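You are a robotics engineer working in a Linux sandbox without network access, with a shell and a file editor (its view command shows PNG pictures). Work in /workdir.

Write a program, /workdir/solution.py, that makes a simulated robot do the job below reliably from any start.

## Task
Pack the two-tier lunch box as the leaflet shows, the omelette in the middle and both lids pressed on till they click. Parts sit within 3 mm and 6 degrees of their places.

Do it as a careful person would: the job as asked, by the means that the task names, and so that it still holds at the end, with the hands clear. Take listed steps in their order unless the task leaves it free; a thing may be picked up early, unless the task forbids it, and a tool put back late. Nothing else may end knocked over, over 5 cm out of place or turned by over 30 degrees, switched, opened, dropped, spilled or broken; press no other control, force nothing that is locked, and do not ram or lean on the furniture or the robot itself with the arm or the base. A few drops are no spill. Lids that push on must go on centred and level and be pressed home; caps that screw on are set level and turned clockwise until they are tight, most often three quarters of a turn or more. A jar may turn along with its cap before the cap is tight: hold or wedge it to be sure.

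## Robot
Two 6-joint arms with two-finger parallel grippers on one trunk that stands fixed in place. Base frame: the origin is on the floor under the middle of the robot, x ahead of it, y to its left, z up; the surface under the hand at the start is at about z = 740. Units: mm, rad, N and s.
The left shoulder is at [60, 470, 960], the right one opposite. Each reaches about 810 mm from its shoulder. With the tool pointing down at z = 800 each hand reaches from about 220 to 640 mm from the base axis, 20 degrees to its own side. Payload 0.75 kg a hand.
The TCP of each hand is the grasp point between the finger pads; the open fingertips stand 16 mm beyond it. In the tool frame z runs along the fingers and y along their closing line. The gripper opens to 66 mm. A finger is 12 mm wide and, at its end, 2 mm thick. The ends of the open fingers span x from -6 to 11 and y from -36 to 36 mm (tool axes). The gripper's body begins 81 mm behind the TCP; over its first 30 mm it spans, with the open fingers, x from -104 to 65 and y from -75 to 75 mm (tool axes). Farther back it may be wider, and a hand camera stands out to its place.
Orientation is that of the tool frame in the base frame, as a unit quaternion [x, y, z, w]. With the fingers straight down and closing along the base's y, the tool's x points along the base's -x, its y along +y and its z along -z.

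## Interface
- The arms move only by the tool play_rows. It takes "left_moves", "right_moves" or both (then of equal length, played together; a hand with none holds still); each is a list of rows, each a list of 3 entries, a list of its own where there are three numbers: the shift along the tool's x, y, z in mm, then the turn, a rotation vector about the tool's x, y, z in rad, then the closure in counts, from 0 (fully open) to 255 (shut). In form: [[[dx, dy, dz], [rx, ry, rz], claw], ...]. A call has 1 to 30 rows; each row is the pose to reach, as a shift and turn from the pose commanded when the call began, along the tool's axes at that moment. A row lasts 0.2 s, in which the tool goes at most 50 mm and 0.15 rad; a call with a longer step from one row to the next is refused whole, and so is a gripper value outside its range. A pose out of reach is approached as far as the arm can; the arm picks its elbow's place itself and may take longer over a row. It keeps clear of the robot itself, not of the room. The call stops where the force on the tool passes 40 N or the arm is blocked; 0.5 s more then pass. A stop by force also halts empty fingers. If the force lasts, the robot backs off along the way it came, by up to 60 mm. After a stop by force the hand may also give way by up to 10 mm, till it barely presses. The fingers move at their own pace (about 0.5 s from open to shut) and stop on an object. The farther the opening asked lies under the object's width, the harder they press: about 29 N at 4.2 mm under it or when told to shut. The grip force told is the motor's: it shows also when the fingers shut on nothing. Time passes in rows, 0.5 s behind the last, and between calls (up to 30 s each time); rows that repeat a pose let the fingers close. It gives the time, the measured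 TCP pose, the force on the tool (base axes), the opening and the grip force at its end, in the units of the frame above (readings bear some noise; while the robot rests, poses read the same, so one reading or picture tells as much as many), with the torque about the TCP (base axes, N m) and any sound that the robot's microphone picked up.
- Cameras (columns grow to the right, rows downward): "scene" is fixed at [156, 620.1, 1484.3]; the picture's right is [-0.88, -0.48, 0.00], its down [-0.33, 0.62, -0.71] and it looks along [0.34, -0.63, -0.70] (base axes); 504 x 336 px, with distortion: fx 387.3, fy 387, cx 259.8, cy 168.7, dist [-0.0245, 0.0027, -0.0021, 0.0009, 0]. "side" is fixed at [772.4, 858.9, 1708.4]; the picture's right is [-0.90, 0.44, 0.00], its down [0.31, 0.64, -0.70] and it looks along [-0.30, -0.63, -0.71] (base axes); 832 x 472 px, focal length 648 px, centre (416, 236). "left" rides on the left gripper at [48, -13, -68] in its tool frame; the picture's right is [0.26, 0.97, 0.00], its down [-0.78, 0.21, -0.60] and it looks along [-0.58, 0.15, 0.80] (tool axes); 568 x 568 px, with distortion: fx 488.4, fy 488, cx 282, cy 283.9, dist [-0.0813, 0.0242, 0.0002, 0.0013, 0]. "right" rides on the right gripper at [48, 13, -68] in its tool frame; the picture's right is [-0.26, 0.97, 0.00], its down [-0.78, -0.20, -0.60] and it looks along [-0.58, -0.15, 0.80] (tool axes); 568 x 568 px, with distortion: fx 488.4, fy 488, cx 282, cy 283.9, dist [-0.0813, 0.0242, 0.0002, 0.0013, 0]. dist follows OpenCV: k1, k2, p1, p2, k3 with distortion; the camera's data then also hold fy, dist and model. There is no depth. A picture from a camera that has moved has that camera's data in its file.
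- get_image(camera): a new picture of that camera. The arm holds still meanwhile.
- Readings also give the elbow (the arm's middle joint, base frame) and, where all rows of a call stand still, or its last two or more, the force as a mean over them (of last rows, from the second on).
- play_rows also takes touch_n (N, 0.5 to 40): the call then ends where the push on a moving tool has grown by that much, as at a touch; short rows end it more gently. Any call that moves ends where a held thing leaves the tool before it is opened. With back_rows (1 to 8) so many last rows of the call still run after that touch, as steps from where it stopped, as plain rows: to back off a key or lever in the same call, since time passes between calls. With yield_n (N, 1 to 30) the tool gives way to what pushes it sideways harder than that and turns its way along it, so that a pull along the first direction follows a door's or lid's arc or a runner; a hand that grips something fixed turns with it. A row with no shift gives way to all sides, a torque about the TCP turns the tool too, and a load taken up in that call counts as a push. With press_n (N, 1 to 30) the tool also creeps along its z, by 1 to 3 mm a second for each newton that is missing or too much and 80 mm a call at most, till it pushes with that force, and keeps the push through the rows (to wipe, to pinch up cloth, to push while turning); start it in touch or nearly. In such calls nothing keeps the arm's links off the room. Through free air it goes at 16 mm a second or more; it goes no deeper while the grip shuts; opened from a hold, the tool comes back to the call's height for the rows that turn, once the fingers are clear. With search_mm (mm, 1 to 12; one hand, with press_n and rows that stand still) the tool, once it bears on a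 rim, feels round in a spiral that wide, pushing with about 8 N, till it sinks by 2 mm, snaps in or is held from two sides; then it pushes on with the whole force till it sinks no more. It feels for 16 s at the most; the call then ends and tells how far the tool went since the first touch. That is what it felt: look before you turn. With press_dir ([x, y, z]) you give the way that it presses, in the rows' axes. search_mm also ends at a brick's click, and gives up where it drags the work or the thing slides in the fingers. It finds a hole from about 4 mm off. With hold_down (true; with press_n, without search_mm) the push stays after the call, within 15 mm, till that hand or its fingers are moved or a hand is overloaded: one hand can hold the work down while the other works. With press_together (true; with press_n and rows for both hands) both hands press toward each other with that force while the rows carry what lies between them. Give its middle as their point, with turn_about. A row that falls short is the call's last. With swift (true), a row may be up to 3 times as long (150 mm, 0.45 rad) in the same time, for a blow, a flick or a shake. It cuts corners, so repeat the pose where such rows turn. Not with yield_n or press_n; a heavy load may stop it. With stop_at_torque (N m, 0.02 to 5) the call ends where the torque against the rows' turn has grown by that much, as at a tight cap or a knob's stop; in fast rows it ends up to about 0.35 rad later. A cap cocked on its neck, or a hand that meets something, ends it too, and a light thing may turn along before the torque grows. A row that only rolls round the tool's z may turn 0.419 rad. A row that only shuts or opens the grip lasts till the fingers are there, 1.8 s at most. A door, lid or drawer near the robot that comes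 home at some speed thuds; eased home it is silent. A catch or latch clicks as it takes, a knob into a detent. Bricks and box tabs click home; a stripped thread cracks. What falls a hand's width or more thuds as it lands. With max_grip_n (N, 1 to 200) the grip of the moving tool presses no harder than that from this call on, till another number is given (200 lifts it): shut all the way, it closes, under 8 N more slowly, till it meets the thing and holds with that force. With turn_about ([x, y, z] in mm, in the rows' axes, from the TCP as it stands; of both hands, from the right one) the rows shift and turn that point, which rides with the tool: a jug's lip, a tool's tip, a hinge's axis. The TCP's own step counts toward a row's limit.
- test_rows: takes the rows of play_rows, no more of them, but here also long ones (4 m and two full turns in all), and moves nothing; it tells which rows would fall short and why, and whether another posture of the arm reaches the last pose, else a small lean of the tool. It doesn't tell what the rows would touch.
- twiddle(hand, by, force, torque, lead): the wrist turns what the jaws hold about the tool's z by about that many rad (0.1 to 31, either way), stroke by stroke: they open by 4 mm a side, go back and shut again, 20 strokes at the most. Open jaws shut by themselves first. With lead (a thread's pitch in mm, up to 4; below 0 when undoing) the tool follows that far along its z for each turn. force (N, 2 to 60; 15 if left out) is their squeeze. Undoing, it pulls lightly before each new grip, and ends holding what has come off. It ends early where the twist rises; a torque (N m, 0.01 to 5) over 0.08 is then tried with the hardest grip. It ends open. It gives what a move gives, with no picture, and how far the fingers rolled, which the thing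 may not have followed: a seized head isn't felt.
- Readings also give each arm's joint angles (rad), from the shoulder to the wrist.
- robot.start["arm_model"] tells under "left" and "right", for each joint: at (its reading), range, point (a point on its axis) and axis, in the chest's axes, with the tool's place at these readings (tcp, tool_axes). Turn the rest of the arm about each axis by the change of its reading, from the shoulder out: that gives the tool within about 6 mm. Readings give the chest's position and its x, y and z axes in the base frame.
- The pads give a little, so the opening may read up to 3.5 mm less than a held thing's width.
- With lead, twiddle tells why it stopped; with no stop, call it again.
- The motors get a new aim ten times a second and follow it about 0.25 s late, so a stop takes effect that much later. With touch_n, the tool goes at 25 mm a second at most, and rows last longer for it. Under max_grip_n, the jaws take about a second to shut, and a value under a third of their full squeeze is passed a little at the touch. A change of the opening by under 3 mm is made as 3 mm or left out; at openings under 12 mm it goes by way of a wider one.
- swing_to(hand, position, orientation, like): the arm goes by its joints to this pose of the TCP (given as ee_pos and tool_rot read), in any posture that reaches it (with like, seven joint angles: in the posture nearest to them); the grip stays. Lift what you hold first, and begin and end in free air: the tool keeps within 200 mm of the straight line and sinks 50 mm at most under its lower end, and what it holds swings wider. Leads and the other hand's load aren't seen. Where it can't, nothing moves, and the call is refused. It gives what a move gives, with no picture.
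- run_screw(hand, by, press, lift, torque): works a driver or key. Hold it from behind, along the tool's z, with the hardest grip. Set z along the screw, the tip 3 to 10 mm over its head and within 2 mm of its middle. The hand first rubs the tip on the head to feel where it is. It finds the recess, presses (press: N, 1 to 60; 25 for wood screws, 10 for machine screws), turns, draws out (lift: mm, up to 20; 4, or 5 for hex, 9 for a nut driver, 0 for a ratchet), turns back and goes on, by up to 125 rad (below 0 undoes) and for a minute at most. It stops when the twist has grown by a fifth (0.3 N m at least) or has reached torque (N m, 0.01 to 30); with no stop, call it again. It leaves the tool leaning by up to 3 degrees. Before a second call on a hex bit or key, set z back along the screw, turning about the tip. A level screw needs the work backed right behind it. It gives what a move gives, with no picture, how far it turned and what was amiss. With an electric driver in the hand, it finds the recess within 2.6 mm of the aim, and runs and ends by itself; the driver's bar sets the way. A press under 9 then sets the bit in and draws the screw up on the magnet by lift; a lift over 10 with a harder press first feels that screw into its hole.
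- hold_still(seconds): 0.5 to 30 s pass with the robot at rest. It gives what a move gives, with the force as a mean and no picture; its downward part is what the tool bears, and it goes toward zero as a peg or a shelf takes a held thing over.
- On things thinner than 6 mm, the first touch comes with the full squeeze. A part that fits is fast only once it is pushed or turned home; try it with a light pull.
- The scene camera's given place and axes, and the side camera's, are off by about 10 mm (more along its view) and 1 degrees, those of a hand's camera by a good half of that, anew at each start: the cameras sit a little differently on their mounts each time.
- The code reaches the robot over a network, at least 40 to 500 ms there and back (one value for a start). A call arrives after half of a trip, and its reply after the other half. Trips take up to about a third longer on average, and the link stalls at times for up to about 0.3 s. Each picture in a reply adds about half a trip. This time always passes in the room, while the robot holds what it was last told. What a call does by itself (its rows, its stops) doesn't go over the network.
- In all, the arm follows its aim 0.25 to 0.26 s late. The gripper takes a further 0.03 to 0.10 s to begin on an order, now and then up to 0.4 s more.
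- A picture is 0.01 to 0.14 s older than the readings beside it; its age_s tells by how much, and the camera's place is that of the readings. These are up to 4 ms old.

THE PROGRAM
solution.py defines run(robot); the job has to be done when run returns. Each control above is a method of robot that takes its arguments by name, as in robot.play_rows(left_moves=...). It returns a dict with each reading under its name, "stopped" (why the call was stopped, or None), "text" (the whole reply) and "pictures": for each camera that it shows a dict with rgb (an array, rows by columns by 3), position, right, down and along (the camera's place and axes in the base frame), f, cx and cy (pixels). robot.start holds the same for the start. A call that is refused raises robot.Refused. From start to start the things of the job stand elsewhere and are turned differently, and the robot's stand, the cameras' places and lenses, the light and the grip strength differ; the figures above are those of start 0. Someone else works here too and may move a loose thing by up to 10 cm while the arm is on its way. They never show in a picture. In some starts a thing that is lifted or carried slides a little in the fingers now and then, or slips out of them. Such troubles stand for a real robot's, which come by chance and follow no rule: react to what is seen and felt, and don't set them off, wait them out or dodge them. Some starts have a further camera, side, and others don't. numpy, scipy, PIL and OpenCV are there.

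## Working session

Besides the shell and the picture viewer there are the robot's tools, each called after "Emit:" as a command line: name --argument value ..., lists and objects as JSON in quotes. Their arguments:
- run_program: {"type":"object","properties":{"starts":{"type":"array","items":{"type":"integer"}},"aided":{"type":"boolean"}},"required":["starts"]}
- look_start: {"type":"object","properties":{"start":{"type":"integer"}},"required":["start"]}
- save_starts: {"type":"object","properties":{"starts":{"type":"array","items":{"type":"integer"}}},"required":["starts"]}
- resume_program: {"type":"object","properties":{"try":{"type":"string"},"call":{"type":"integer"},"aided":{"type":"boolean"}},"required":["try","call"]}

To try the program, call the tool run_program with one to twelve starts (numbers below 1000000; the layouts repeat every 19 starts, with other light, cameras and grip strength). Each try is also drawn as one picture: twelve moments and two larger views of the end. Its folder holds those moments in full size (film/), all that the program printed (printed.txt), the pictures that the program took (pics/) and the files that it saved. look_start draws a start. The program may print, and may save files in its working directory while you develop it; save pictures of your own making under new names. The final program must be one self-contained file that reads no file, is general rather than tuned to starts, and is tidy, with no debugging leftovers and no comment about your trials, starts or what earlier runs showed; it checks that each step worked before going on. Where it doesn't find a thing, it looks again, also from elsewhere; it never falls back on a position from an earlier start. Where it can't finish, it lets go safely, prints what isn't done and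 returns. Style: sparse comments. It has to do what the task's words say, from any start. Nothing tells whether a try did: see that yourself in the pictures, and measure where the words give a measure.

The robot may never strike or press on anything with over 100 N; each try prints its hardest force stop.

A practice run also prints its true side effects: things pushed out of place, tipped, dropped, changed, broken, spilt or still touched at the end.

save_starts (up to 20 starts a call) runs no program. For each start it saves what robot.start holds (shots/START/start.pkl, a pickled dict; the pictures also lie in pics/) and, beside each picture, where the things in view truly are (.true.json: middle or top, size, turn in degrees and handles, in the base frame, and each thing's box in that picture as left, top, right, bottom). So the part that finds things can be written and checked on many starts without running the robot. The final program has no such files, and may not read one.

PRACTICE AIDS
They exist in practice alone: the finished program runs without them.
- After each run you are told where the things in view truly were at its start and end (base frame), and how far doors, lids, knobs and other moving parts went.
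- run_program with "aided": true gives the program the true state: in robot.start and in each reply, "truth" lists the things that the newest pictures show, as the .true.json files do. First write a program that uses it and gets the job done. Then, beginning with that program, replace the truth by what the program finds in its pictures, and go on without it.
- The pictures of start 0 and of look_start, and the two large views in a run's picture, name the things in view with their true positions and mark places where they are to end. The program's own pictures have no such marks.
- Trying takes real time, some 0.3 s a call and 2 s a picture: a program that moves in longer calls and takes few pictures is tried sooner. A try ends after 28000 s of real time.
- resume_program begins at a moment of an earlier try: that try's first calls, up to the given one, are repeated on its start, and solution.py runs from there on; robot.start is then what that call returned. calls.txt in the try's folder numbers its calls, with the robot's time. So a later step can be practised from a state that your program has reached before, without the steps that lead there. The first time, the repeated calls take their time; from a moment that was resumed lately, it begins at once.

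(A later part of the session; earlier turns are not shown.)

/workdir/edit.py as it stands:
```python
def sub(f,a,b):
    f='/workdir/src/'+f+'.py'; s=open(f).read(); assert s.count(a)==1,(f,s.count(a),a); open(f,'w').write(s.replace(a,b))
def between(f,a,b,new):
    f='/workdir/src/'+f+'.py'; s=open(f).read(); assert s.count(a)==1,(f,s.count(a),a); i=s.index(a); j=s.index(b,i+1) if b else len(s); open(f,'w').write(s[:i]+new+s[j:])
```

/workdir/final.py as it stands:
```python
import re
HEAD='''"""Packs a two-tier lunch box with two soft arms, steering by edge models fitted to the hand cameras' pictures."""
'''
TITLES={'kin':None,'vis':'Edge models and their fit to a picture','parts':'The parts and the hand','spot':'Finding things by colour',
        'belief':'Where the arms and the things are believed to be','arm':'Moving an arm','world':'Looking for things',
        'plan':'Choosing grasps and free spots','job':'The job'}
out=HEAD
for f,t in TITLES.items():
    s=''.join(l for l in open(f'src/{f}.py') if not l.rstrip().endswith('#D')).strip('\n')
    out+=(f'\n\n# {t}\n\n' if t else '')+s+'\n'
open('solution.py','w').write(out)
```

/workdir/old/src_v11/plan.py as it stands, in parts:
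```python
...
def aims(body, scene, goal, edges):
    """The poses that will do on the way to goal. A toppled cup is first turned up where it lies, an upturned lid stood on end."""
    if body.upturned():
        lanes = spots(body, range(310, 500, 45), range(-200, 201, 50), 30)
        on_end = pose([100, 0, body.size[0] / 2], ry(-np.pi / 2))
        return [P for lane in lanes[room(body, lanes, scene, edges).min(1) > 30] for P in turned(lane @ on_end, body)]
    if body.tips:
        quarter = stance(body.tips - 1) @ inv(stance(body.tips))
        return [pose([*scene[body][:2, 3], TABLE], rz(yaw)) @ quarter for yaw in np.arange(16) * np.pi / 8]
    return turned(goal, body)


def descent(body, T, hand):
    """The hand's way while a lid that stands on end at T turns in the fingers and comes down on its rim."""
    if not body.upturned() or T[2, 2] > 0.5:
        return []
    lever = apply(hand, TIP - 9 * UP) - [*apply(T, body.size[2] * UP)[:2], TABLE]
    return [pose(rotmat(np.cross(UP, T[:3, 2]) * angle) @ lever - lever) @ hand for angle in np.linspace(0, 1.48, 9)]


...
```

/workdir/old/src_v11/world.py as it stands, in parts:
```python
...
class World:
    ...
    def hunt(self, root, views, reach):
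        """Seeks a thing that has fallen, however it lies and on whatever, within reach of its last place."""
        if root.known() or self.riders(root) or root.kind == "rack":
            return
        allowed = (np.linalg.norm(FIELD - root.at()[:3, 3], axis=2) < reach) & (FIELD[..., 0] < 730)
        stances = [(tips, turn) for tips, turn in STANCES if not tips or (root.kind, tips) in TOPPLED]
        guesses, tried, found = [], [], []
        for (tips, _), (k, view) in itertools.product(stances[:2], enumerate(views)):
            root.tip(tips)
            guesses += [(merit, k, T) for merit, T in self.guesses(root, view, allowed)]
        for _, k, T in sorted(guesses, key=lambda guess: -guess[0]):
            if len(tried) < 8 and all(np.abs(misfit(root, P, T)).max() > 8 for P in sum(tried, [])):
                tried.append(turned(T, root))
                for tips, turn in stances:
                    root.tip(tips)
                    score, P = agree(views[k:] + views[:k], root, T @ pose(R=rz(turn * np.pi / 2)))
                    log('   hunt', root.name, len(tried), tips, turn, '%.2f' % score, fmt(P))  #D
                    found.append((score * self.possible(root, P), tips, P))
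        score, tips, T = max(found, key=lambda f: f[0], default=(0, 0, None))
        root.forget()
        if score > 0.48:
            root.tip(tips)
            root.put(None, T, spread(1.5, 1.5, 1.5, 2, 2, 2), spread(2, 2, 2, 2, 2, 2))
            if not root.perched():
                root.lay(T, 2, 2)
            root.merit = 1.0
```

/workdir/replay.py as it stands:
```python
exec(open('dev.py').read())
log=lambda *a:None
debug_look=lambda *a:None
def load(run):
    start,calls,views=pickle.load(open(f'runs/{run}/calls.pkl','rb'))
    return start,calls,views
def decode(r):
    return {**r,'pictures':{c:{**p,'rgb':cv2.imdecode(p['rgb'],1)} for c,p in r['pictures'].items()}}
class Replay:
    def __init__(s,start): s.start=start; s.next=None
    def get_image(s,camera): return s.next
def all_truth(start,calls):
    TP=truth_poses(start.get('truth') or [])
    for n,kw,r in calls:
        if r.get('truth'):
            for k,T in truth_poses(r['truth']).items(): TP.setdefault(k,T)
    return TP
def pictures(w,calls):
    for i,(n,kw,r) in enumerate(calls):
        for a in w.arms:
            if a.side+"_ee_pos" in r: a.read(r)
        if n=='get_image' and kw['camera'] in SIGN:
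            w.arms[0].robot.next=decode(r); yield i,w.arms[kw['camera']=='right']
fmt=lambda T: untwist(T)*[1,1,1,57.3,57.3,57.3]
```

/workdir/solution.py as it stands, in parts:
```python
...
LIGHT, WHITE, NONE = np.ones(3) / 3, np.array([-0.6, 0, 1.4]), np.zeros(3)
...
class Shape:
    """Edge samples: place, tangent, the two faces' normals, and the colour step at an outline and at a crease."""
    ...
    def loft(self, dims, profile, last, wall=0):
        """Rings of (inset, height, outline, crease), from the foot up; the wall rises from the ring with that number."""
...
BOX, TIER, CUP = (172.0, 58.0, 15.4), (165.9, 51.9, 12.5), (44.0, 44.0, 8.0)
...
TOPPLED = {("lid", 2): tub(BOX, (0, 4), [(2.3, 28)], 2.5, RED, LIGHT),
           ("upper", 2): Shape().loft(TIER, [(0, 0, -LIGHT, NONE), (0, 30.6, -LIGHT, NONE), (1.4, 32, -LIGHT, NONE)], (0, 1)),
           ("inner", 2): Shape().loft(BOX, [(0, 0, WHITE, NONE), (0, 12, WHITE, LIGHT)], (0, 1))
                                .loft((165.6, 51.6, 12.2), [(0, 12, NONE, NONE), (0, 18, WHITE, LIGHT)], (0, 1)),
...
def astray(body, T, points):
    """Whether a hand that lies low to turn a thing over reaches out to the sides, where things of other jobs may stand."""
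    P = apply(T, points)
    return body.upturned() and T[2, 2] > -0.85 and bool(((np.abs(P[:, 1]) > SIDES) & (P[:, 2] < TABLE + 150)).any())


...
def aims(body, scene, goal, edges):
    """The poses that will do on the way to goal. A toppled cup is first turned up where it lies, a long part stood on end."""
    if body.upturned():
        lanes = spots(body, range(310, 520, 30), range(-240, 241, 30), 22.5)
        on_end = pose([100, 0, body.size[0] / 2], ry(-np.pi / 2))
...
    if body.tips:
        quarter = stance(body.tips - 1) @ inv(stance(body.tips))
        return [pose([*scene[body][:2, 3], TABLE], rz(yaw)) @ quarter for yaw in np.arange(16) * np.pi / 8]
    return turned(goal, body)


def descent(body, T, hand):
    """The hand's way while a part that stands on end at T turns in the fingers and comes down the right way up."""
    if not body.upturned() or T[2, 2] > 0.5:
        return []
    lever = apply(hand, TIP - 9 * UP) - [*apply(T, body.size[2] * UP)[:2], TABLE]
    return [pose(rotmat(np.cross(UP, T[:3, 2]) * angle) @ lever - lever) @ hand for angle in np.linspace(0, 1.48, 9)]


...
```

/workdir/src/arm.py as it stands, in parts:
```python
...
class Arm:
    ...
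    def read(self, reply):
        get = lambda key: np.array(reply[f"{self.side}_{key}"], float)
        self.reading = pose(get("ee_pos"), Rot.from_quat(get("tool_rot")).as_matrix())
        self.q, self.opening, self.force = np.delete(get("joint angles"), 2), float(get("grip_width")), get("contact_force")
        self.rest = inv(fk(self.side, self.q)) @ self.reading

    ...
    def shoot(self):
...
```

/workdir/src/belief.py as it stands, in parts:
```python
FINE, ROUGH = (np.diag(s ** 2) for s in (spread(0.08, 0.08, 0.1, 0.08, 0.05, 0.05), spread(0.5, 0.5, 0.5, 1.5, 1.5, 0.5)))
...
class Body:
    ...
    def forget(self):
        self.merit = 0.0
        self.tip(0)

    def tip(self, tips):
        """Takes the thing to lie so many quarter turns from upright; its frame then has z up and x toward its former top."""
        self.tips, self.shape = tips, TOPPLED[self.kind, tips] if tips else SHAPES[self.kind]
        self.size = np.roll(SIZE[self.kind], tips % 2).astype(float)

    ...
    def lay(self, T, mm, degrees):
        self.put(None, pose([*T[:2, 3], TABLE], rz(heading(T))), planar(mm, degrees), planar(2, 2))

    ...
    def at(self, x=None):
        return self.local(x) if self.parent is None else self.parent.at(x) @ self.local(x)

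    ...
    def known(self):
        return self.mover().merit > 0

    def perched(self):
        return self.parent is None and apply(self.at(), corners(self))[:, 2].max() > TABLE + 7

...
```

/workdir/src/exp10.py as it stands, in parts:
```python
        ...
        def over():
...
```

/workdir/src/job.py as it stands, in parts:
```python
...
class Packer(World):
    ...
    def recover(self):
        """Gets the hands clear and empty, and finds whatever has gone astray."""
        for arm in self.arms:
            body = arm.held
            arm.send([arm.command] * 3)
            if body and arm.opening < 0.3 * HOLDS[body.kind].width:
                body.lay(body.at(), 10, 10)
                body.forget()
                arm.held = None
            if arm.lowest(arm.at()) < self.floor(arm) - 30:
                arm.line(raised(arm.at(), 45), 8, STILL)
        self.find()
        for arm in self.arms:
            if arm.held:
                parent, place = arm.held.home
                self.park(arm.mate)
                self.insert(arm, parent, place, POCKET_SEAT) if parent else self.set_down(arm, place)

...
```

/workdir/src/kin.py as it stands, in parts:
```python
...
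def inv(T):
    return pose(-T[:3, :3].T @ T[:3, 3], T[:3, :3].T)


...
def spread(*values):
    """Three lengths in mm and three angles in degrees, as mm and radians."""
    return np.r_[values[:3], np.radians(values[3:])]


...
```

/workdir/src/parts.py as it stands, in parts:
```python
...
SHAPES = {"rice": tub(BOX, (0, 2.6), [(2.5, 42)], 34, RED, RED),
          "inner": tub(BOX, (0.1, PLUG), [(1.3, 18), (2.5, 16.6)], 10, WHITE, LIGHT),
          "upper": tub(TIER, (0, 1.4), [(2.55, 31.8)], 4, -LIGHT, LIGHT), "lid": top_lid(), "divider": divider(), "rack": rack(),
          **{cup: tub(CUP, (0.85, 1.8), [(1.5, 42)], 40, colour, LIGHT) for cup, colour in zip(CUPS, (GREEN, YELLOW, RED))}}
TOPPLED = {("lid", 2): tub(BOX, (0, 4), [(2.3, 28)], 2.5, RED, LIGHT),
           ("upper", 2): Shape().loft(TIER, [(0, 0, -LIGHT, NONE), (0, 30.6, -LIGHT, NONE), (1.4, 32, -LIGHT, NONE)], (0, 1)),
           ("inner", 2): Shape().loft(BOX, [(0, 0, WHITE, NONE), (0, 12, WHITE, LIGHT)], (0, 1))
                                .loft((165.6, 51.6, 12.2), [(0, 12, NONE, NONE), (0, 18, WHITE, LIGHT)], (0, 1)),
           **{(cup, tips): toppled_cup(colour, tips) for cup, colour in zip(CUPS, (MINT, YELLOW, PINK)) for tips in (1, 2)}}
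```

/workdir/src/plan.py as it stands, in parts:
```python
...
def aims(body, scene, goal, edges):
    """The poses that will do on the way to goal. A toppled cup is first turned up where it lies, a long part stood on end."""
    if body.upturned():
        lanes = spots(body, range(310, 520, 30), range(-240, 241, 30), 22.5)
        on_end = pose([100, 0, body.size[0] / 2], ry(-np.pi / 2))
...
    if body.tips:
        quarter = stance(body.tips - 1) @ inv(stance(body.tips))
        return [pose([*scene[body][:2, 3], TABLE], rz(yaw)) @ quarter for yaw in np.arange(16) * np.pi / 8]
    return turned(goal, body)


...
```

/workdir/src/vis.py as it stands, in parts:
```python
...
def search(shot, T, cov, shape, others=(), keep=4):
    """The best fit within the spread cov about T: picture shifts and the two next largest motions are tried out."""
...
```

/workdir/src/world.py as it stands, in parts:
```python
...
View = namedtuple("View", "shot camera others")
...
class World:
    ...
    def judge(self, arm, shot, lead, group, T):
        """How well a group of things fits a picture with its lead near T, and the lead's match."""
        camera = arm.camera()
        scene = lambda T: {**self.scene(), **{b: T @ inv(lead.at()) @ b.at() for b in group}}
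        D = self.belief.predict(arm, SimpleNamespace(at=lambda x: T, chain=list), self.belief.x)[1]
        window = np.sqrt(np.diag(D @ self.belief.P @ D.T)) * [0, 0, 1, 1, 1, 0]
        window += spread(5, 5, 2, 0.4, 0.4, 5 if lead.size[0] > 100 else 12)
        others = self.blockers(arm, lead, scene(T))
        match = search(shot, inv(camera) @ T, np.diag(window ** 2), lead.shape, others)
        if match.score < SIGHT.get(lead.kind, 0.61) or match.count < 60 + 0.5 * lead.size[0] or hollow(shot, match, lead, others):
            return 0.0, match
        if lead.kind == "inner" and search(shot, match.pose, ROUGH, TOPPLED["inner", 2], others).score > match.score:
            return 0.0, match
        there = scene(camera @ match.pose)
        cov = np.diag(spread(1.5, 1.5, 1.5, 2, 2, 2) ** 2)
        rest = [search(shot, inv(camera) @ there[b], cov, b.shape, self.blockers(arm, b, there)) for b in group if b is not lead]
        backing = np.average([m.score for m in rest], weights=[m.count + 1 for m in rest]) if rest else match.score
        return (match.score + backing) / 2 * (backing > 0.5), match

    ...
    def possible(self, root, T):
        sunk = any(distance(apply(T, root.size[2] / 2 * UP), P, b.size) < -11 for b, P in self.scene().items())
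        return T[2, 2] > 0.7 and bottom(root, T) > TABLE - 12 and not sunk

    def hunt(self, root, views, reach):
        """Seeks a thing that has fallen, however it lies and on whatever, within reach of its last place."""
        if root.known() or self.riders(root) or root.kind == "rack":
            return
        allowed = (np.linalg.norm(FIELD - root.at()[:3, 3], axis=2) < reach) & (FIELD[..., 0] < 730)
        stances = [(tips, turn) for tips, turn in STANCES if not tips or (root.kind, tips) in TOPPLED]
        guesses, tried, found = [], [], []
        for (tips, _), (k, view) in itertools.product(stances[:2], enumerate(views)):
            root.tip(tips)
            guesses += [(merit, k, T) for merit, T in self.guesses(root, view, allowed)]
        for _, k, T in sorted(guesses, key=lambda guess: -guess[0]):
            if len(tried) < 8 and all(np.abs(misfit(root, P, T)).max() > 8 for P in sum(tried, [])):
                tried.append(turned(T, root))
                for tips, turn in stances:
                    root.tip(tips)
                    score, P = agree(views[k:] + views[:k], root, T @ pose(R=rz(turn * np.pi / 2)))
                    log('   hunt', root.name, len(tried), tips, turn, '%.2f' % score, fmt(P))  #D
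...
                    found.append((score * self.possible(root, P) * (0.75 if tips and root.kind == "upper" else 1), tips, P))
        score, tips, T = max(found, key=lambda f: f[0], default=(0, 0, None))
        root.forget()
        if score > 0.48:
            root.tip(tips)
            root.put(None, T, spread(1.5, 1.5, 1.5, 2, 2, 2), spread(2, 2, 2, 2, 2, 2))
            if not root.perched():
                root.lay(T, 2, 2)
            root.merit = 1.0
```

Emit:
run_program --starts '[30,29,35,18,33]'

```text
start 30: the program ran to its end; ended at 2262 s after 1135 calls; force stops 0; side effects: none; picture: runs/030_start30/film.png
truly, at the start (base frame, mm): rice tier middle [465.0, -165.0, 761.0], turned 89.0 degrees; upper tier middle [562.0, 225.0, 756.0], turned -60.0 degrees; divider middle [387.0, 182.0, 770.0], turned 177.0 degrees; divider middle [385.0, 140.0, 770.0], turned 177.0 degrees; bean cup middle [337.0, -120.0, 761.0], turned -143.0 degrees; omelette cup middle [602.0, -99.0, 761.0], turned 0.0 degrees; tomato cup middle [518.0, -316.0, 761.0], turned 175.0 degrees; inner lid middle [437.0, 21.0, 749.0], turned -175.0 degrees; lunch box lid middle [354.0, -335.0, 754.0], turned 176.0 degrees; divider rack middle [386.0, 161.0, 751.0], turned -93.0 degrees; filter spout middle [375.0, 328.0, 811.0], turned -90.0 degrees; spout stand middle [375.0, 375.0, 753.0], turned -90.0 degrees; filter housing middle [550.0, 375.0, 805.0], turned 90.0 degrees; cartridge stopper middle [375.0, 415.0, 771.0], turned 90.0 degrees
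truly, at the end (base frame, mm): rice tier middle [287.0, 17.0, 761.0], turned 90.0 degrees; upper tier middle [287.0, 17.0, 802.0], turned 90.0 degrees; divider middle [393.0, 192.0, 770.0], turned 176.0 degrees; divider middle [390.0, 150.0, 770.0], turned 176.0 degrees; bean cup middle [337.0, -120.0, 761.0], turned -143.0 degrees; omelette cup middle [602.0, -99.0, 761.0], turned 0.0 degrees; tomato cup middle [518.0, -316.0, 761.0], turned 175.0 degrees; inner lid middle [287.0, 17.0, 785.0], turned -90.0 degrees; lunch box lid middle [354.0, -335.0, 754.0], turned 176.0 degrees; filter spout middle [375.0, 328.0, 811.0], turned -90.0 degrees; cartridge stopper middle [375.0, 415.0, 771.0], turned 90.0 degrees; spout stand middle [375.0, 375.0, 753.0], turned -90.0 degrees; filter housing middle [550.0, 375.0, 805.0], turned 90.0 degrees; divider rack middle [392.0, 170.0, 751.0], turned -94.0 degrees; water filter base middle [504.0, 560.0, 769.0], turned -90.0 degrees
Trouble: dropped on purpose.
Trouble: dropped on purpose.
Trouble: the upper isn't where it was.
Trouble: the divider1 doesn't go in.
Trouble: the divider1 doesn't go in.
Trouble: the divider1 doesn't go in.
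Trouble: the divider1 doesn't go in.
Trouble: the divider1 doesn't go in.
Trouble: the divider1 doesn't go in.
Trouble: the divider1 doesn't go in.
Trouble: the divider1 doesn't go in.
Trouble: the divider1 doesn't go in.
Not packed: divider1, divider2, bean, omelette, tomato, lid.

start 29: the program ran to its end; ended at 3789 s after 979 calls; force stops 0; side effects: none; picture: runs/030_start29/film.png
truly, at the start (base frame, mm): rice tier middle [485.0, -149.0, 761.0], turned -110.0 degrees; upper tier middle [441.0, 223.0, 756.0], turned 1.0 degrees; divider middle [308.0, 161.0, 770.0], turned -176.0 degrees; divider middle [311.0, 119.0, 770.0], turned -176.0 degrees; bean cup middle [308.0, 36.0, 761.0], turned -33.0 degrees; omelette cup middle [456.0, 66.0, 761.0], turned -123.0 degrees; tomato cup middle [315.0, -131.0, 761.0], turned 21.0 degrees; inner lid middle [559.0, 61.0, 749.0], turned 77.0 degrees; lunch box lid middle [546.0, -311.0, 754.0], turned 170.0 degrees; divider rack middle [309.0, 140.0, 751.0], turned -86.0 degrees; filter spout middle [375.0, 378.0, 811.0], turned -90.0 degrees
truly, at the end (base frame, mm): 
Trouble: dropped on purpose.
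Trouble: the inner isn't where it was.
Trouble: the inner isn't where it was.
Trouble: no way to bring the inner.
Trouble: no way to bring the inner.
Trouble: no way to bring the inner.
Trouble: no way to bring the inner.
Trouble: no way to bring the inner.
Trouble: no way to bring the inner.
Not packed: inner, upper, divider1, divider2, bean, omelette, tomato, lid.

start 35: the program ran to its end; ended at 1922 s after 609 calls; force stops 0; side effects: lb inner on the floor; picture: runs/030_start35/film.png
truly, at the start (base frame, mm): rice tier middle [525.0, 30.0, 761.0], turned 27.0 degrees; upper tier middle [539.0, 287.0, 756.0], turned 31.0 degrees; divider middle [328.0, 237.0, 770.0], turned 176.0 degrees; divider middle [325.0, 195.0, 770.0], turned 176.0 degrees; bean cup middle [302.0, -66.0, 761.0], turned -79.0 degrees; omelette cup middle [369.0, -68.0, 761.0], turned -169.0 degrees; tomato cup middle [427.0, -155.0, 761.0], turned 148.0 degrees; inner lid middle [502.0, 147.0, 749.0], turned -175.0 degrees; lunch box lid middle [526.0, -199.0, 754.0], turned -104.0 degrees; divider rack middle [327.0, 216.0, 751.0], turned -94.0 degrees; filter spout middle [375.0, 428.0, 811.0], turned -90.0 degrees; spout stand middle [375.0, 475.0, 753.0], turned -90.0 degrees; filter housing middle [550.0, 475.0, 805.0], turned 90.0 degrees; cartridge stopper middle [375.0, 515.0, 771.0], turned 90.0 degrees
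truly, at the end (base frame, mm): rice tier middle [500.0, 85.0, 761.0], turned -78.0 degrees; upper tier middle [539.0, 287.0, 756.0], turned 31.0 degrees; divider middle [328.0, 237.0, 770.0], turned 176.0 degrees; divider middle [325.0, 195.0, 770.0], turned 176.0 degrees; bean cup middle [302.0, -66.0, 761.0], turned -79.0 degrees; omelette cup middle [369.0, -68.0, 761.0], turned -169.0 degrees; tomato cup middle [427.0, -155.0, 761.0], turned 148.0 degrees; inner lid middle [253.0, -257.0, 9.0], turned -75.0 degrees; lunch box lid middle [526.0, -199.0, 754.0], turned -104.0 degrees; filter spout middle [375.0, 428.0, 811.0], turned -90.0 degrees; divider rack middle [327.0, 216.0, 751.0], turned -94.0 degrees; spout stand middle [375.0, 475.0, 753.0], turned -90.0 degrees; cartridge stopper middle [375.0, 515.0, 771.0], turned 90.0 degrees; filter housing middle [550.0, 475.0, 805.0], turned 90.0 degrees; brass flame ring middle [415.0, -630.0, 747.0], turned 90.0 degrees; water filter base middle [504.0, 660.0, 769.0], turned -90.0 degrees
Trouble: dropped on purpose.
Trouble: can't find the inner.
Trouble: can't find the inner.
Trouble: can't find the inner.
Trouble: can't find the inner.
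Trouble: can't find the inner.
Trouble: can't find the inner.
Trouble: can't find the inner.
Trouble: can't find the inner.
Not packed: inner, upper, divider1, divider2, bean, omelette, tomato, lid.

start 18: the program ran to its end; ended at 1402 s after 617 calls; force stops 0; side effects: none; picture: runs/030_start18/film.png
truly, at the start (base frame, mm): rice tier middle [499.0, -49.0, 761.0], turned 86.0 degrees; upper tier middle [520.0, 316.0, 756.0], turned -120.0 degrees; divider middle [337.0, 162.0, 770.0], turned 163.0 degrees; divider middle [325.0, 121.0, 770.0], turned 163.0 degrees; bean cup middle [420.0, -15.0, 761.0], turned -19.0 degrees; omelette cup middle [315.0, -107.0, 761.0], turned 177.0 degrees; tomato cup middle [315.0, -14.0, 761.0], turned 133.0 degrees; inner lid middle [523.0, 132.0, 749.0], turned 19.0 degrees; lunch box lid middle [367.0, -212.0, 754.0], turned 6.0 degrees; divider rack middle [331.0, 141.0, 751.0], turned -107.0 degrees; filter spout middle [375.0, 428.0, 811.0], turned -90.0 degrees
truly, at the end (base frame, mm): rice tier middle [305.0, -35.0, 761.0], turned 89.0 degrees; upper tier middle [305.0, -34.0, 802.0], turned -91.0 degrees; divider middle [306.0, -8.0, 811.0], turned 179.0 degrees; divider middle [305.0, -61.0, 811.0], turned 179.0 degrees; bean cup middle [304.0, -87.0, 811.0], turned -1.0 degrees; omelette cup middle [305.0, -33.0, 811.0], turned 180.0 degrees; tomato cup middle [306.0, 18.0, 811.0], turned 179.0 degrees; inner lid middle [305.0, -35.0, 785.0], turned -91.0 degrees; lunch box lid middle [305.0, -34.0, 825.0], turned 89.0 degrees; filter spout middle [375.0, 428.0, 811.0], turned -90.0 degrees; spout stand middle [375.0, 475.0, 753.0], turned -90.0 degrees; cartridge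 stopper middle [375.0, 515.0, 771.0], turned 90.0 degrees; divider rack middle [331.0, 141.0, 751.0], turned -107.0 degrees; filter housing middle [550.0, 475.0, 805.0], turned 90.0 degrees; brass flame ring middle [415.0, -630.0, 747.0], turned 90.0 degrees; water filter base middle [504.0, 660.0, 769.0], turned -90.0 degrees
Trouble: the rice isn't where it was.
Trouble: dropped on purpose.
Trouble: the upper isn't where it was.
Trouble: the upper isn't where it was.
Trouble: the upper isn't where it was.
Trouble: the upper isn't where it was.
Trouble: the right arm: stopped in row 6 (right hand): the held thing left the tool; the commanded pose is now the measured one.
The lunch box is packed.

start 33: the program ran to its end; ended at 2439 s after 1152 calls; force stops 0; side effects: none; picture: runs/030_start33/film.png
truly, at the start (base frame, mm): rice tier middle [361.0, 74.0, 761.0], turned -153.0 degrees; upper tier middle [524.0, 98.0, 756.0], turned 93.0 degrees; divider middle [300.0, 368.0, 770.0], turned 176.0 degrees; divider middle [297.0, 326.0, 770.0], turned 176.0 degrees; bean cup middle [486.0, -146.0, 761.0], turned -126.0 degrees; omelette cup middle [343.0, 231.0, 761.0], turned 50.0 degrees; tomato cup middle [346.0, -155.0, 761.0], turned -9.0 degrees; inner lid middle [487.0, 290.0, 749.0], turned -14.0 degrees; lunch box lid middle [501.0, -48.0, 754.0], turned 177.0 degrees; divider rack middle [298.0, 347.0, 751.0], turned -94.0 degrees; filter spout middle [325.0, 528.0, 811.0], turned -90.0 degrees; leaflet middle [722.0, 111.0, 873.0], turned -96.0 degrees; filter housing middle [500.0, 575.0, 805.0], turned 90.0 degrees
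truly, at the end (base frame, mm): rice tier middle [272.0, -9.0, 761.0], turned 91.0 degrees; upper tier middle [272.0, -9.0, 802.0], turned -89.0 degrees; divider middle [303.0, 371.0, 770.0], turned -178.0 degrees; divider middle [306.0, 328.0, 770.0], turned -178.0 degrees; bean cup middle [486.0, -146.0, 761.0], turned -126.0 degrees; omelette cup middle [343.0, 231.0, 761.0], turned 50.0 degrees; tomato cup middle [346.0, -155.0, 761.0], turned -9.0 degrees; inner lid middle [272.0, -9.0, 785.0], turned -89.0 degrees; lunch box lid middle [501.0, -48.0, 754.0], turned 177.0 degrees; divider rack middle [304.0, 349.0, 751.0], turned -88.0 degrees; filter spout middle [325.0, 528.0, 811.0], turned -90.0 degrees; brass flame ring middle [365.0, -530.0, 747.0], turned 90.0 degrees; spout stand middle [325.0, 575.0, 753.0], turned -90.0 degrees; cartridge stopper middle [325.0, 615.0, 771.0], turned 90.0 degrees; filter housing middle [500.0, 575.0, 805.0], turned 90.0 degrees; burner head middle [365.0, -625.0, 755.0], turned 90.0 degrees
Trouble: dropped on purpose.
Trouble: the upper doesn't go in.
Trouble: the divider1 doesn't go in.
Trouble: the divider1 doesn't go in.
Trouble: the divider1 doesn't go in.
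Trouble: the divider1 doesn't go in.
Trouble: the divider1 doesn't go in.
Trouble: the divider1 doesn't go in.
Trouble: the divider1 doesn't go in.
Trouble: the divider1 doesn't go in.
Trouble: the divider1 doesn't go in.
Not packed: divider1, divider2, bean, omelette, tomato, lid.
```

```bash
cd /workdir; for s in 30 33 18 29; do echo == $s; grep "CHAOS\|TROUBLE\|fetch\|aside\|tow .* \(left\|right\)\| new \(inner\|upper\)" runs/030_start$s/log.txt | grep -v "can't find\|fetch \(div\|bean\|om\|tom\)\|snap\|doesn't go" | cut -c1-110 | uniq | head -19; grep " hunt " runs/030_start$s/log.txt | awk '{print $1,$3,$5,$7}' | sort -k1,1 -k3,3 -k4,4nr | awk '!s[$1 $3]++' | head -8 | tr '\n' ';'; echo; done
```

```text
== 30
[5]    new upper [565.9 220.1 -60.8] 1.0377602689719188
[9]    new inner [440.2  27.9   5.4] 1.1677882048578014
[20] fetch rice right 1.6701477080600866 [  3.   0.  36.   0. 180.   0.]
[69] CHAOS inner True
[93] TROUBLE dropped on purpose
[111] fetch inner right 87.77188870043231 [-56.6   0.   17.8 171.7  -0.   54.1]
[146]    new inner [424.4   4.6 -68.5] 1.1456742669199633
[146] fetch inner left 28.481268248814008 [  1.   0.  25.   0. 173.   0.]
[210] CHAOS upper True
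[231] TROUBLE dropped on purpose
[249] fetch upper left 81.43354508923822 [  56.6    0.    24.8   -0.  -145.    -0. ]
[254] TROUBLE the upper isn't where it was
[270]    new upper [ 463.2 -130.6   65.5] 0.846446091958078
[270] fetch upper right 14.290235404549692 [  3.   0.  30.   0. 180.   0.]
[111] inner 0 0.61;[111] inner 2 0.74;[249] upper 0 0.50;[249] upper 2 0.79;
== 33
[5]    new inner [481.8 284.2 -12.8] 1.1449856069224962
[5]    new upper [531.9 100.9 -85.2] 1.047265189889416
[20] fetch rice left 2.715873343271932 [  3.   0.  36.   0. 180.   0.]
[45] CHAOS inner False
[45] fetch inner left 26.19365536035852 [  3.   0.  24.   0. 180.   0.]
[107] CHAOS upper True
[126] TROUBLE dropped on purpose
[161]    new upper [ 280.4  162.7 -179.6] 0.8731909532882828
[161] fetch upper left 15.350147007132222 [ -3.   0.  30. 180.  -0.   0.]
[242] fetch upper left 15.346339571277491 [ -3.   0.  30. 180.  -0.   0.]
[143] upper 0 0.42;[143] upper 2 0.58;
== 18
[5]    new inner [529.  148.   21.4] 1.1504366887289366
[5]    new upper [521.7 330.5  62. ] 0.9819347422505444
[20] aside omelette right 1.5810027536536562 [   0.     3.    46.5  127.3 -127.3   -0. ] [ 530. -220.  740.   
[40] aside tomato right 1.5428119937841709 [  3.    0.   46.5   0.  180.    0. ] [ 410. -100.  740.    0.    0
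[61] fetch rice right 14.418148128292392 [ -1.    0.   37.7   0.  166.    0. ]
[65] TROUBLE the rice isn't where it was
[79] fetch rice right 34.78482441548022 [ -4.6   0.   38.3   0.  153.    0. ]
[103] CHAOS inner False
[103] fetch inner left 25.4748466253666 [  3.   0.  24.   0. 180.   0.]
[142] CHAOS upper True
[164] TROUBLE dropped on purpose
[183]    new upper [515.2 141.1   7.4] 0.9506699385118288
[183] fetch upper left 15.117213622374367 [  3.   0.  30.   0. 180.   0.]
[189] TROUBLE the upper isn't where it was
[205]    new upper [513.9 139.8   7.7] 0.9366257181134411
[205] fetch upper left 17.40393236103942 [ -3.   0.  30. 180.  -0.   0.]
[210] TROUBLE the upper isn't where it was
[230] aside upper left 21.393292261578022 [-44.   0.  27.   0. 173.   0.] [490.  120.  740.    0.    0.   22.5
[258]    new upper [491.7 120.4  22.2] 0.8565912194663439
[230] upper 0 0.54;[230] upper 2 0.83;[303] upper 0 0.49;[303] upper 2 0.82;
== 29
[5]    new inner [557.8  64.8  76.5] 1.159257708340176
[5]    new upper [437.3 224.6   1.2] 0.946840912625617
[20] aside bean right 0.44373452675902697 [   0.     3.    46.5  127.3 -127.3   -0. ] [ 350.  -220.   740.    
[42] fetch rice right 2.7456901555416477 [  3.   0.  36.   0. 180.   0.]
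[68] CHAOS inner True
[90] TROUBLE dropped on purpose
[111] tow inner right 0.11003132637943515 [   2.2    2.1   34.    66.3 -167.4   -0. ] [ 507.6 -121.4  740.    
[138] tow inner right 0.11022911785858855 [   2.2    2.    34.    64.4 -168.1   -0. ] [ 476.3 -146.6  740.    
[154]    new inner [ 490.1 -178.7   -4.4] 1.0343493839297422
[154] fetch inner right 2.7245035760254104 [  3.   0.  24.   0. 180.   0.]
[157] TROUBLE the inner isn't where it was
[162]    new inner [ 490.4 -178.2   -4.5] 1.0414481950461305
[162] fetch inner right 29.440397296437176 [ -3.   0.  24. 180.  -0.   0.]
[166] TROUBLE the inner isn't where it was
[184] tow inner right 0.1100832470562966 [   2.4    1.9   34.    59.  -170.1   -0. ] [ 492.2 -178.5  740.     
[209] tow inner right 0.10790596594279203 [ -2.2  -2.   34.  167.5  65.8   0. ] [ 474.3 -147.3  740.     0.   
[236] tow inner right 0.10783918196119839 [   2.3    1.9   34.    60.1 -169.7   -0. ] [ 490.9 -181.1  740.    
[261] tow inner right 0.10598271790768551 [   2.2    2.    34.    65.5 -167.7   -0. ] [ 472.5 -146.3  740.    
[287] tow inner right 0.10558669180975076 [   2.3    1.9   34.    59.5 -169.9   -0. ] [ 489.3 -181.7  740.    
[111] inner 0 0.52;[111] inner 2 0.72;[138] inner 0 0.54;[138] inner 2 0.73;[184] inner 0 0.52;[184] inner 2 0.73;[209] inner 0 0.54;[209] inner 2 0.74;
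```

```bash
cd /workdir && export OMP_NUM_THREADS=1 OPENBLAS_NUM_THREADS=1; cat > t_up3.py <<'EOF'
exec(open('replay.py').read())
for run,k,lo,hi,ref in (('030_start30','upper',233,270,270),('030_start33','upper',128,161,161),('030_start18','upper',166,230,205),('028_start2','upper',130,154,149),
                    ('030_start29','inner',140,184,162),('030_start30','inner',95,111,None),('028_start8','inner',76,90,85)):
    start,calls,views=load(run); w=World(Replay(start)); V={v[0]:v for v in views}
    T0=[v for v in views if v[0]>=(ref or 112) and k in v[5]][0][5][k]; out=[]
    for i,arm in pictures(w,calls[:hi]):
        v=V.get(i+1)
        if not v or i+1<lo: continue
        arm.mount=v[3]; arm.mount_score=1; shot=arm.shoot()
        others=[(inv(T)@v[2],w.things[b].shape) for b,T in v[5].items() if b!=k]
        m=search(shot,inv(v[2])@T0,np.diag(spread(5,5,2,.5,.5,5)**2),SHAPES[k],others)
        if m.count<143: continue
        a=search(shot,m.pose,ROUGH,TOPPLED[k,2],others).score; b=search(shot,m.pose,np.diag(spread(2,2,2,1,1,1)**2),TOPPLED[k,2],others).score
        out.append('%.2f/%.2f/%.2f'%(m.score,a,b))
    print(run,k,*out)
o=sum([pickle.load(open(f'/workdir/up2_{k}.pkl','rb')) for k in (0,1)],[])
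a=np.array([r[3:] for r in o if r[0]=='upper']); print('upright upper ratio',np.sort(a[:,0]/a[:,2])[:14])
EOF
python t_up3.py
```

```text
030_start30 upper 0.07/0.02/0.02 0.06/0.02/0.02 0.07/0.01/0.01 0.07/0.01/0.01 0.08/0.01/0.01 0.13/0.09/0.10 0.53/0.91/0.92 0.52/0.86/0.87 0.58/0.87/0.87 0.57/0.91/0.91 0.58/0.96/0.96
030_start33 upper 0.44/0.58/0.64 0.50/0.79/0.80 0.47/0.73/0.77 0.47/0.66/0.67 0.57/0.66/0.68 0.21/0.30/0.33 0.53/0.94/0.95 0.40/0.78/0.78 0.62/0.88/0.89
030_start18 upper 0.58/0.95/0.95 0.48/0.86/0.87 0.65/0.95/0.96 0.44/0.92/0.92 0.75/0.98/0.98 0.48/0.93/0.95 0.53/0.79/0.84 0.45/0.82/0.83 0.51/0.93/0.93 0.49/0.89/0.89 0.68/0.94/0.94 0.51/0.90/0.90 0.52/0.78/0.84 0.44/0.82/0.82 0.51/0.93/0.94 0.50/0.90/0.90 0.67/0.94/0.94 0.68/0.93/0.94
028_start2 upper 0.38/0.72/0.64 0.48/0.89/0.89 0.47/0.87/0.87 0.36/0.66/0.66 0.57/0.89/0.89 0.52/0.84/0.84 0.35/0.70/0.71 0.47/0.75/0.86
030_start29 inner 0.78/0.77/0.79 0.79/0.77/0.79 0.78/0.77/0.79 0.48/0.72/0.74 0.51/0.72/0.76 0.49/0.73/0.75 0.50/0.75/0.76 0.56/0.67/0.72
030_start30 inner 0.62/0.68/0.73 0.67/0.76/0.80 0.51/0.64/0.71 0.59/0.73/0.81 0.47/0.51/0.76
028_start8 inner 0.66/0.70/0.76 0.55/0.79/0.81 0.79/0.79/0.82 0.58/0.78/0.80 0.53/0.72/0.74
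upright upper ratio [0.76 0.78 0.79 0.79 0.79 0.79 0.79 0.79 0.8  0.8  0.8  0.81 0.81 0.81]
```

```bash
cd /workdir && export OMP_NUM_THREADS=1 OPENBLAS_NUM_THREADS=1; python - <<'EOF'
from edit import *
sub('world','''        if lead.kind == "inner" and search(shot, match.pose, ROUGH, TOPPLED["inner", 2], others).score > match.score:
            return 0.0, match
''','')
sub('belief','''    def tip(self, tips):''','''    def tumble(self):
        """Forgets a thing that may have turned over; a single view can't tell which way up a tier or a lid lies."""
        self.doubts = max(self.doubts, 2 * (self.size[0] > 100))
        self.forget()

    def tip(self, tips):''')
sub('job','''        if body.tips:
            body.forget()
''','''        if body.tips:
            body.tumble()
''')
sub('job','''                body.lay(body.at(), 10, 10)
                body.forget()
''','''                body.lay(body.at(), 10, 10)
                body.tumble()
''')
between('world','''        score, tips, T = max(found''','''            root.tip(tips)
            root.put''','''        # The upper tier's bare base has no edge of its own, so it also fits the open side.
        score, tips, T = max(found, key=lambda f: f[0] * (0.75 if f[1] and root.kind == "upper" else 1), default=(0, 0, None))
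        root.forget()
        if score > 0.48:
''')
between('world','''                    # The upper tier's bare''','''        # The upper tier's bare''','''                    found.append((score * self.possible(root, P), tips, P))
''')
EOF
sed -n '/def hunt/,$p' src/world.py
cat > t_hunt2.py <<'EOF'
exec(open('replay.py').read())
LOG=[]; log=lambda *a: LOG.append(a)
for f in sorted(glob.glob('runs/02[0123]_*/calls.pkl'))[int(sys.argv[1])::2][:14]:
    run=f.split('/')[1]; start,calls,views=load(run); w=World(Replay(start)); V={v[0]:v for v in views}; shots=[]
    for i,arm in pictures(w,calls[:20]):
        v=V.get(i+1)
        if v: arm.mount=v[3]; arm.mount_score=1; shots.append((arm.shoot(),v))
    last=shots[-1][1][5]
    for k,T in last.items():
        if 'div' not in k: w.things[k].lay(T,1,1); w.things[k].merit=1
    for k in ('inner','upper','lid'):
        if k not in last: continue
        b=w.things[k]; b.forget(); LOG.clear(); t=time.time()
        vs=[View(s,v[2],[(inv(T)@v[2],w.things[n].shape) for n,T in last.items() if n!=k]) for s,v in shots[1:]]
        w.hunt(b,vs,250); best={tips:max([float(a[5]) for a in LOG if a[0].strip()=='hunt' and a[3]==tips]+[0]) for tips in (0,2)}
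        print(run,k,b.known(),b.tips,b.perched(),best,np.linalg.norm(b.at()[:3,3]-last[k][:3,3]).round(1),'%.0fs'%(time.time()-t),flush=True)
        b.tip(0); b.lay(last[k],1,1); b.merit=1
EOF
(timeout 570 python t_hunt2.py 0 > f0.txt & timeout 570 python t_hunt2.py 1 >f1.txt; wait); cat f0.txt f1.txt | sort -k2,2 | cut -c5-
```

```text
    def hunt(self, root, views, reach):
        """Seeks a thing that has fallen, however it lies and on whatever, within reach of its last place."""
        if root.known() or self.riders(root) or root.kind == "rack":
            return
        allowed = (np.linalg.norm(FIELD - root.at()[:3, 3], axis=2) < reach) & (FIELD[..., 0] < 730)
        stances = [(tips, turn) for tips, turn in STANCES if not tips or (root.kind, tips) in TOPPLED]
        guesses, tried, found = [], [], []
        for (tips, _), (k, view) in itertools.product(stances[:2], enumerate(views)):
            root.tip(tips)
            guesses += [(merit, k, T) for merit, T in self.guesses(root, view, allowed)]
        for _, k, T in sorted(guesses, key=lambda guess: -guess[0]):
            if len(tried) < 8 and all(np.abs(misfit(root, P, T)).max() > 8 for P in sum(tried, [])):
                tried.append(turned(T, root))
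                for tips, turn in stances:
                    root.tip(tips)
                    score, P = agree(views[k:] + views[:k], root, T @ pose(R=rz(turn * np.pi / 2)))
                    log('   hunt', root.name, len(tried), tips, turn, '%.2f' % score, fmt(P))  #D
                    found.append((score * self.possible(root, P), tips, P))
        # The upper tier's bare base has no edge of its own, so it also fits the open side.
                    found.append((score * self.possible(root, P) * (0.75 if tips and root.kind == "upper" else 1), tips, P))
        # The upper tier's bare base has no edge of its own, so it also fits the open side.
        score, tips, T = max(found, key=lambda f: f[0] * (0.75 if f[1] and root.kind == "upper" else 1), default=(0, 0, None))
        root.forget()
        if score > 0.48:
            root.tip(tips)
            root.put(None, T, spread(1.5, 1.5, 1.5, 2, 2, 2), spread(2, 2, 2, 2, 2, 2))
            if not root.perched():
                root.lay(T, 2, 2)
            root.merit = 1.0
start4 inner True 0 False {0: 0.84, 2: 0.65} 0.5 72s
start77 inner True 0 False {0: 0.81, 2: 0.58} 9.2 47s
start80 inner True 0 False {0: 0.85, 2: 0.64} 0.5 89s
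start82 inner True 0 False {0: 0.8, 2: 0.62} 5.5 33s
start85 inner True 0 False {0: 0.76, 2: 0.59} 1.7 57s
start87 inner True 0 False {0: 0.85, 2: 0.67} 5.8 75s
start11 inner True 0 False {0: 0.85, 2: 0.69} 5.7 69s
start15 inner True 0 False {0: 0.87, 2: 0.66} 6.4 97s
start4 lid True 0 False {0: 0.79, 2: 0.44} 1.5 53s
start77 lid True 0 False {0: 0.73, 2: 0.46} 1.7 26s
start80 lid True 0 False {0: 0.79, 2: 0.48} 1.5 84s
start82 lid True 0 False {0: 0.77, 2: 0.45} 1.3 32s
start85 lid True 0 False {0: 0.8, 2: 0.48} 1.9 83s
start87 lid True 0 False {0: 0.69, 2: 0.44} 2.8 24s
start11 lid True 0 False {0: 0.7, 2: 0.47} 3.3 23s
start4 upper True 0 False {0: 0.63, 2: 0.64} 3.0 12s
start77 upper True 0 False {0: 0.68, 2: 0.6} 8.4 56s
start80 upper True 0 False {0: 0.56, 2: 0.65} 2.2 11s
start82 upper True 0 False {0: 0.65, 2: 0.67} 8.0 13s
start85 upper True 0 False {0: 0.48, 2: 0.55} 7.1 7s
start87 upper True 2 False {0: 0.45, 2: 0.64} 15.4 23s
start11 upper True 0 False {0: 0.65, 2: 0.73} 8.7 23s
```

```bash
cd /workdir && export OMP_NUM_THREADS=1 OPENBLAS_NUM_THREADS=1; python - <<'EOF'
from edit import *
s=open('src/world.py').read()
i=s.index("        # The upper tier's bare"); j=s.index("        root.forget()\n        if score > 0.48")
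s=s[:i]+"        score, tips, T = max(found, key=lambda f: f[0], default=(0, 0, None))\n"+s[j:]
open('src/world.py','w').write(s)
sub('parts','''           ("upper", 2): Shape().loft(TIER, [(0, 0, -LIGHT, NONE), (0, 30.6, -LIGHT, NONE), (1.4, 32, -LIGHT, NONE)], (0, 1)),
''','')
between('belief','    def tumble','    def tip(','''    def tumble(self):
        """Forgets a thing that may have turned over. It takes several views to tell which way up the inner lid lies."""
        self.doubts = max(self.doubts, 2 * (self.kind == "inner"))
        self.forget()

''')
sub('plan','a long part stood on end','an upturned lid stood on end')
sub('plan','while a part that stands on end at T','while a lid that stands on end at T')
sub('plan','to turn a thing over','to turn a lid over')
EOF
python final.py; python -m pyflakes solution.py 2>&1 | head; awk 'length>135' solution.py; wc -l solution.py; diff old/final_a.py solution.py
```

```text
python3.13: No module named pyflakes
1751 solution.py
474c474,477
< TOPPLED = {(cup, tips): toppled_cup(colour, tips) for cup, colour in zip(CUPS, (MINT, YELLOW, PINK)) for tips in (1, 2)}
---
> TOPPLED = {("lid", 2): tub(BOX, (0, 4), [(2.3, 28)], 2.5, RED, LIGHT),
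>            ("inner", 2): Shape().loft(BOX, [(0, 0, WHITE, NONE), (0, 12, WHITE, LIGHT)], (0, 1))
>                                 .loft((165.6, 51.6, 12.2), [(0, 12, NONE, NONE), (0, 18, WHITE, LIGHT)], (0, 1)),
>            **{(cup, tips): toppled_cup(colour, tips) for cup, colour in zip(CUPS, (MINT, YELLOW, PINK)) for tips in (1, 2)}}
484c487
< WALLS = {"bean": {"green": (-0.81, -0.24, -0.45)}, "omelette": {}, "tomato": {"red": (0.1, -0.18, 0.08)}}
---
> WALLS = {"bean": {"green": (-0.81, -0.24, -0.45)}, "tomato": {"red": (0.1, -0.18, 0.08)}}
537c540
<     palette = {**PALETTE, **WALLS[body.kind]} if body.tips else PALETTE
---
>     palette = {**PALETTE, **WALLS.get(body.kind, {})} if body.tips else PALETTE
661a665,669
>     def tumble(self):
>         """Forgets a thing that may have turned over. It takes several views to tell which way up the inner lid lies."""
>         self.doubts = max(self.doubts, 2 * (self.kind == "inner"))
>         self.forget()
> 
663c671
<         """The frame of a toppled thing has z up and x toward its former top."""
---
>         """Takes the thing to lie so many quarter turns from upright; its frame then has z up and x toward its former top."""
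692a701,703
>     def upturned(self):
>         return self.kind not in CUPS and self.tips > 0
> 
1061c1072
<         stances = STANCES if root.kind in CUPS else STANCES[:1]
---
>         stances = [(tips, turn) for tips, turn in STANCES if not tips or (root.kind, tips) in TOPPLED]
1091c1102
< TOW_OPENING = 28
---
> TOW_OPENING, SIDES = 28, 330
1100,1101c1111,1115
<     height = body.size[2] / 2 - 3 if body.tips else hold.height
<     offsets = (0, 12) if body.kind in CUPS and body.perched() else hold.offsets
---
>     height, offsets = hold.height, [offset for offset in hold.offsets if offset <= 20 or lean > 25]
>     if body.upturned():
>         height, offsets = min(height, body.size[2] / 2 - 6), (45,)
>     elif body.kind in CUPS:
>         height, offsets = body.size[2] / 2 - 3 if body.tips else height, (0, 12) if body.perched() else offsets
1103,1107c1117,1120
<         if offset <= (20 if lean < 25 else 55):
<             R = down(turn * np.pi / 2, np.radians(pitch), np.radians(roll))
<             tip = rz(turn * np.pi / 2) @ [-offset * np.sign(pitch), 0, height + 6 * np.sin(np.radians(abs(pitch)))]
<             cost = 0.5 * abs(pitch) + 0.02 * pitch ** 2 + (0.6 if body.kind == "rice" else 0.3) * offset + 4 * abs(roll)
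<             found.append((cost, pose(tip, R) @ pose(-TIP)))
---
>         R = down(turn * np.pi / 2, np.radians(pitch), np.radians(roll))
>         tip = rz(turn * np.pi / 2) @ [-offset * np.sign(pitch), 0, height + 6 * np.sin(np.radians(abs(pitch)))]
>         cost = 0.5 * abs(pitch) + 0.02 * pitch ** 2 + (0.6 if body.kind == "rice" else 0.3) * offset + 4 * abs(roll)
>         found.append((cost, pose(tip, R) @ pose(-TIP)))
1110a1124,1129
> def astray(body, T, points):
>     """Whether a hand that lies low to turn a lid over reaches out to the sides, where things of other jobs may stand."""
>     P = apply(T, points)
>     return body.upturned() and T[2, 2] > -0.85 and bool(((np.abs(P[:, 1]) > SIDES) & (P[:, 2] < TABLE + 150)).any())
> 
> 
1122c1141
<     outside = np.maximum(np.abs(P[:, 1]) - 330, 0).max() + 6 * max(250 - T[0, 3], 0)
---
>     outside = np.maximum(np.abs(P[:, 1]) - SIDES, 0).max() + 6 * max(250 - T[0, 3], 0)
1134,1139c1153,1170
< def aims(body, T, goal):
<     """The poses that will do for a thing that is to go from T to goal; a toppled one is first turned up where it lies."""
<     if not body.tips:
<         return turned(goal, body)
<     quarter = stance(body.tips - 1) @ inv(stance(body.tips))
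<     return [pose([*T[:2, 3], TABLE], rz(yaw)) @ quarter for yaw in np.arange(16) * np.pi / 8]
---
> def aims(body, scene, goal, edges):
>     """The poses that will do on the way to goal. A toppled cup is first turned up where it lies, an upturned lid stood on end."""
>     if body.upturned():
>         lanes = spots(body, range(310, 520, 30), range(-240, 241, 30), 22.5)
>         on_end = pose([100, 0, body.size[0] / 2], ry(-np.pi / 2))
>         return [P for lane in lanes[room(body, lanes, scene, edges).min(1) > 18] for P in turned(lane @ on_end, body)]
>     if body.tips:
>         quarter = stance(body.tips - 1) @ inv(stance(body.tips))
>         return [pose([*scene[body][:2, 3], TABLE], rz(yaw)) @ quarter for yaw in np.arange(16) * np.pi / 8]
>     return turned(goal, body)
> 
> 
> def descent(body, T, hand):
>     """The hand's way while a lid that stands on end at T turns in the fingers and comes down the right way up."""
>     if not body.upturned() or T[2, 2] > 0.5:
>         return []
>     lever = apply(hand, TIP - 9 * UP) - [*apply(T, body.size[2] * UP)[:2], TABLE]
>     return [pose(rotmat(np.cross(UP, T[:3, 2]) * angle) @ lever - lever) @ hand for angle in np.linspace(0, 1.48, 9)]
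1147,1151c1178,1181
<         for T in goals if move.cost < best.cost else ():
<             cost = move.cost + strain(move.arm, T @ move.grasp, points, rest)
<             if cost < best.cost:
<                 roll = move.arm.joints(T @ move.grasp)[5] - move.arm.joints(scene[body] @ move.grasp)[5]
<                 cost += 15 * max(abs(roll) - 2.2, 0)
---
>         start = scene[body] @ move.grasp
>         for T in goals if move.cost < best.cost and not astray(body, start, points) else ():
>             end = T @ move.grasp
>             cost = move.cost + strain(move.arm, end, points, rest)
1153c1183,1186
<                 best = move._replace(cost=cost, goal=T)
---
>                 way = descent(body, T, end)[4::4]
>                 cost += sum(np.inf if astray(body, P, points) else strain(move.arm, P, points, rest) for P in way)
>                 cost += 15 * max(abs(move.arm.joints(end)[5] - move.arm.joints(start)[5]) - 2.2, 0)
>                 best = min(best, move._replace(cost=cost, goal=T), key=lambda m: m.cost)
1206c1239
<     cost += 0.05 * np.linalg.norm(places[:, :3, 3] - scene[body][:3, 3], axis=1)
---
>     cost += 0.05 * np.linalg.norm(places[:, :3, 3] - scene[body][:3, 3], axis=1) + np.abs(places[:, 1, 3]) * body.upturned()
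1215c1248
<         if move and route(picks(arms, body, {**later, **keep_free}, lean), body, aims(body, places[k], goal), later):
---
>         if move and route(picks(arms, body, {**later, **keep_free}, lean), body, aims(body, later, goal, edges), later):
1222c1255
<     return body.kind == "lid" or body.tips > 0
---
>     return (body.kind == "lid") != (body.tips > 0)
1419c1452
<         arm.line(raised(arm.at(), body.size[2] + T[2, 3] - arm.tip()[2] + 12), 6, STILL)
---
>         arm.line(raised(arm.at(), body.size[2] + max(T[2, 3], TABLE) - arm.tip()[2] + 12), 6, STILL)
1432c1465,1469
<         self.let_go(arm, None)
---
>         try:
>             for T in descent(body, goal, hand(-3)):
>                 arm.line(T, 6, -5 * UP)
>         finally:
>             self.let_go(arm, None)
1434c1471
<             body.forget()
---
>             body.tumble()
1568c1605,1606
<             scene, goals = self.apart(body), aims(body, body.at(), goal)
---
>             scene = self.apart(body)
>             goals = aims(body, scene, goal, self.table.edges())
1668c1706
<                 body.forget()
---
>                 body.tumble()
```

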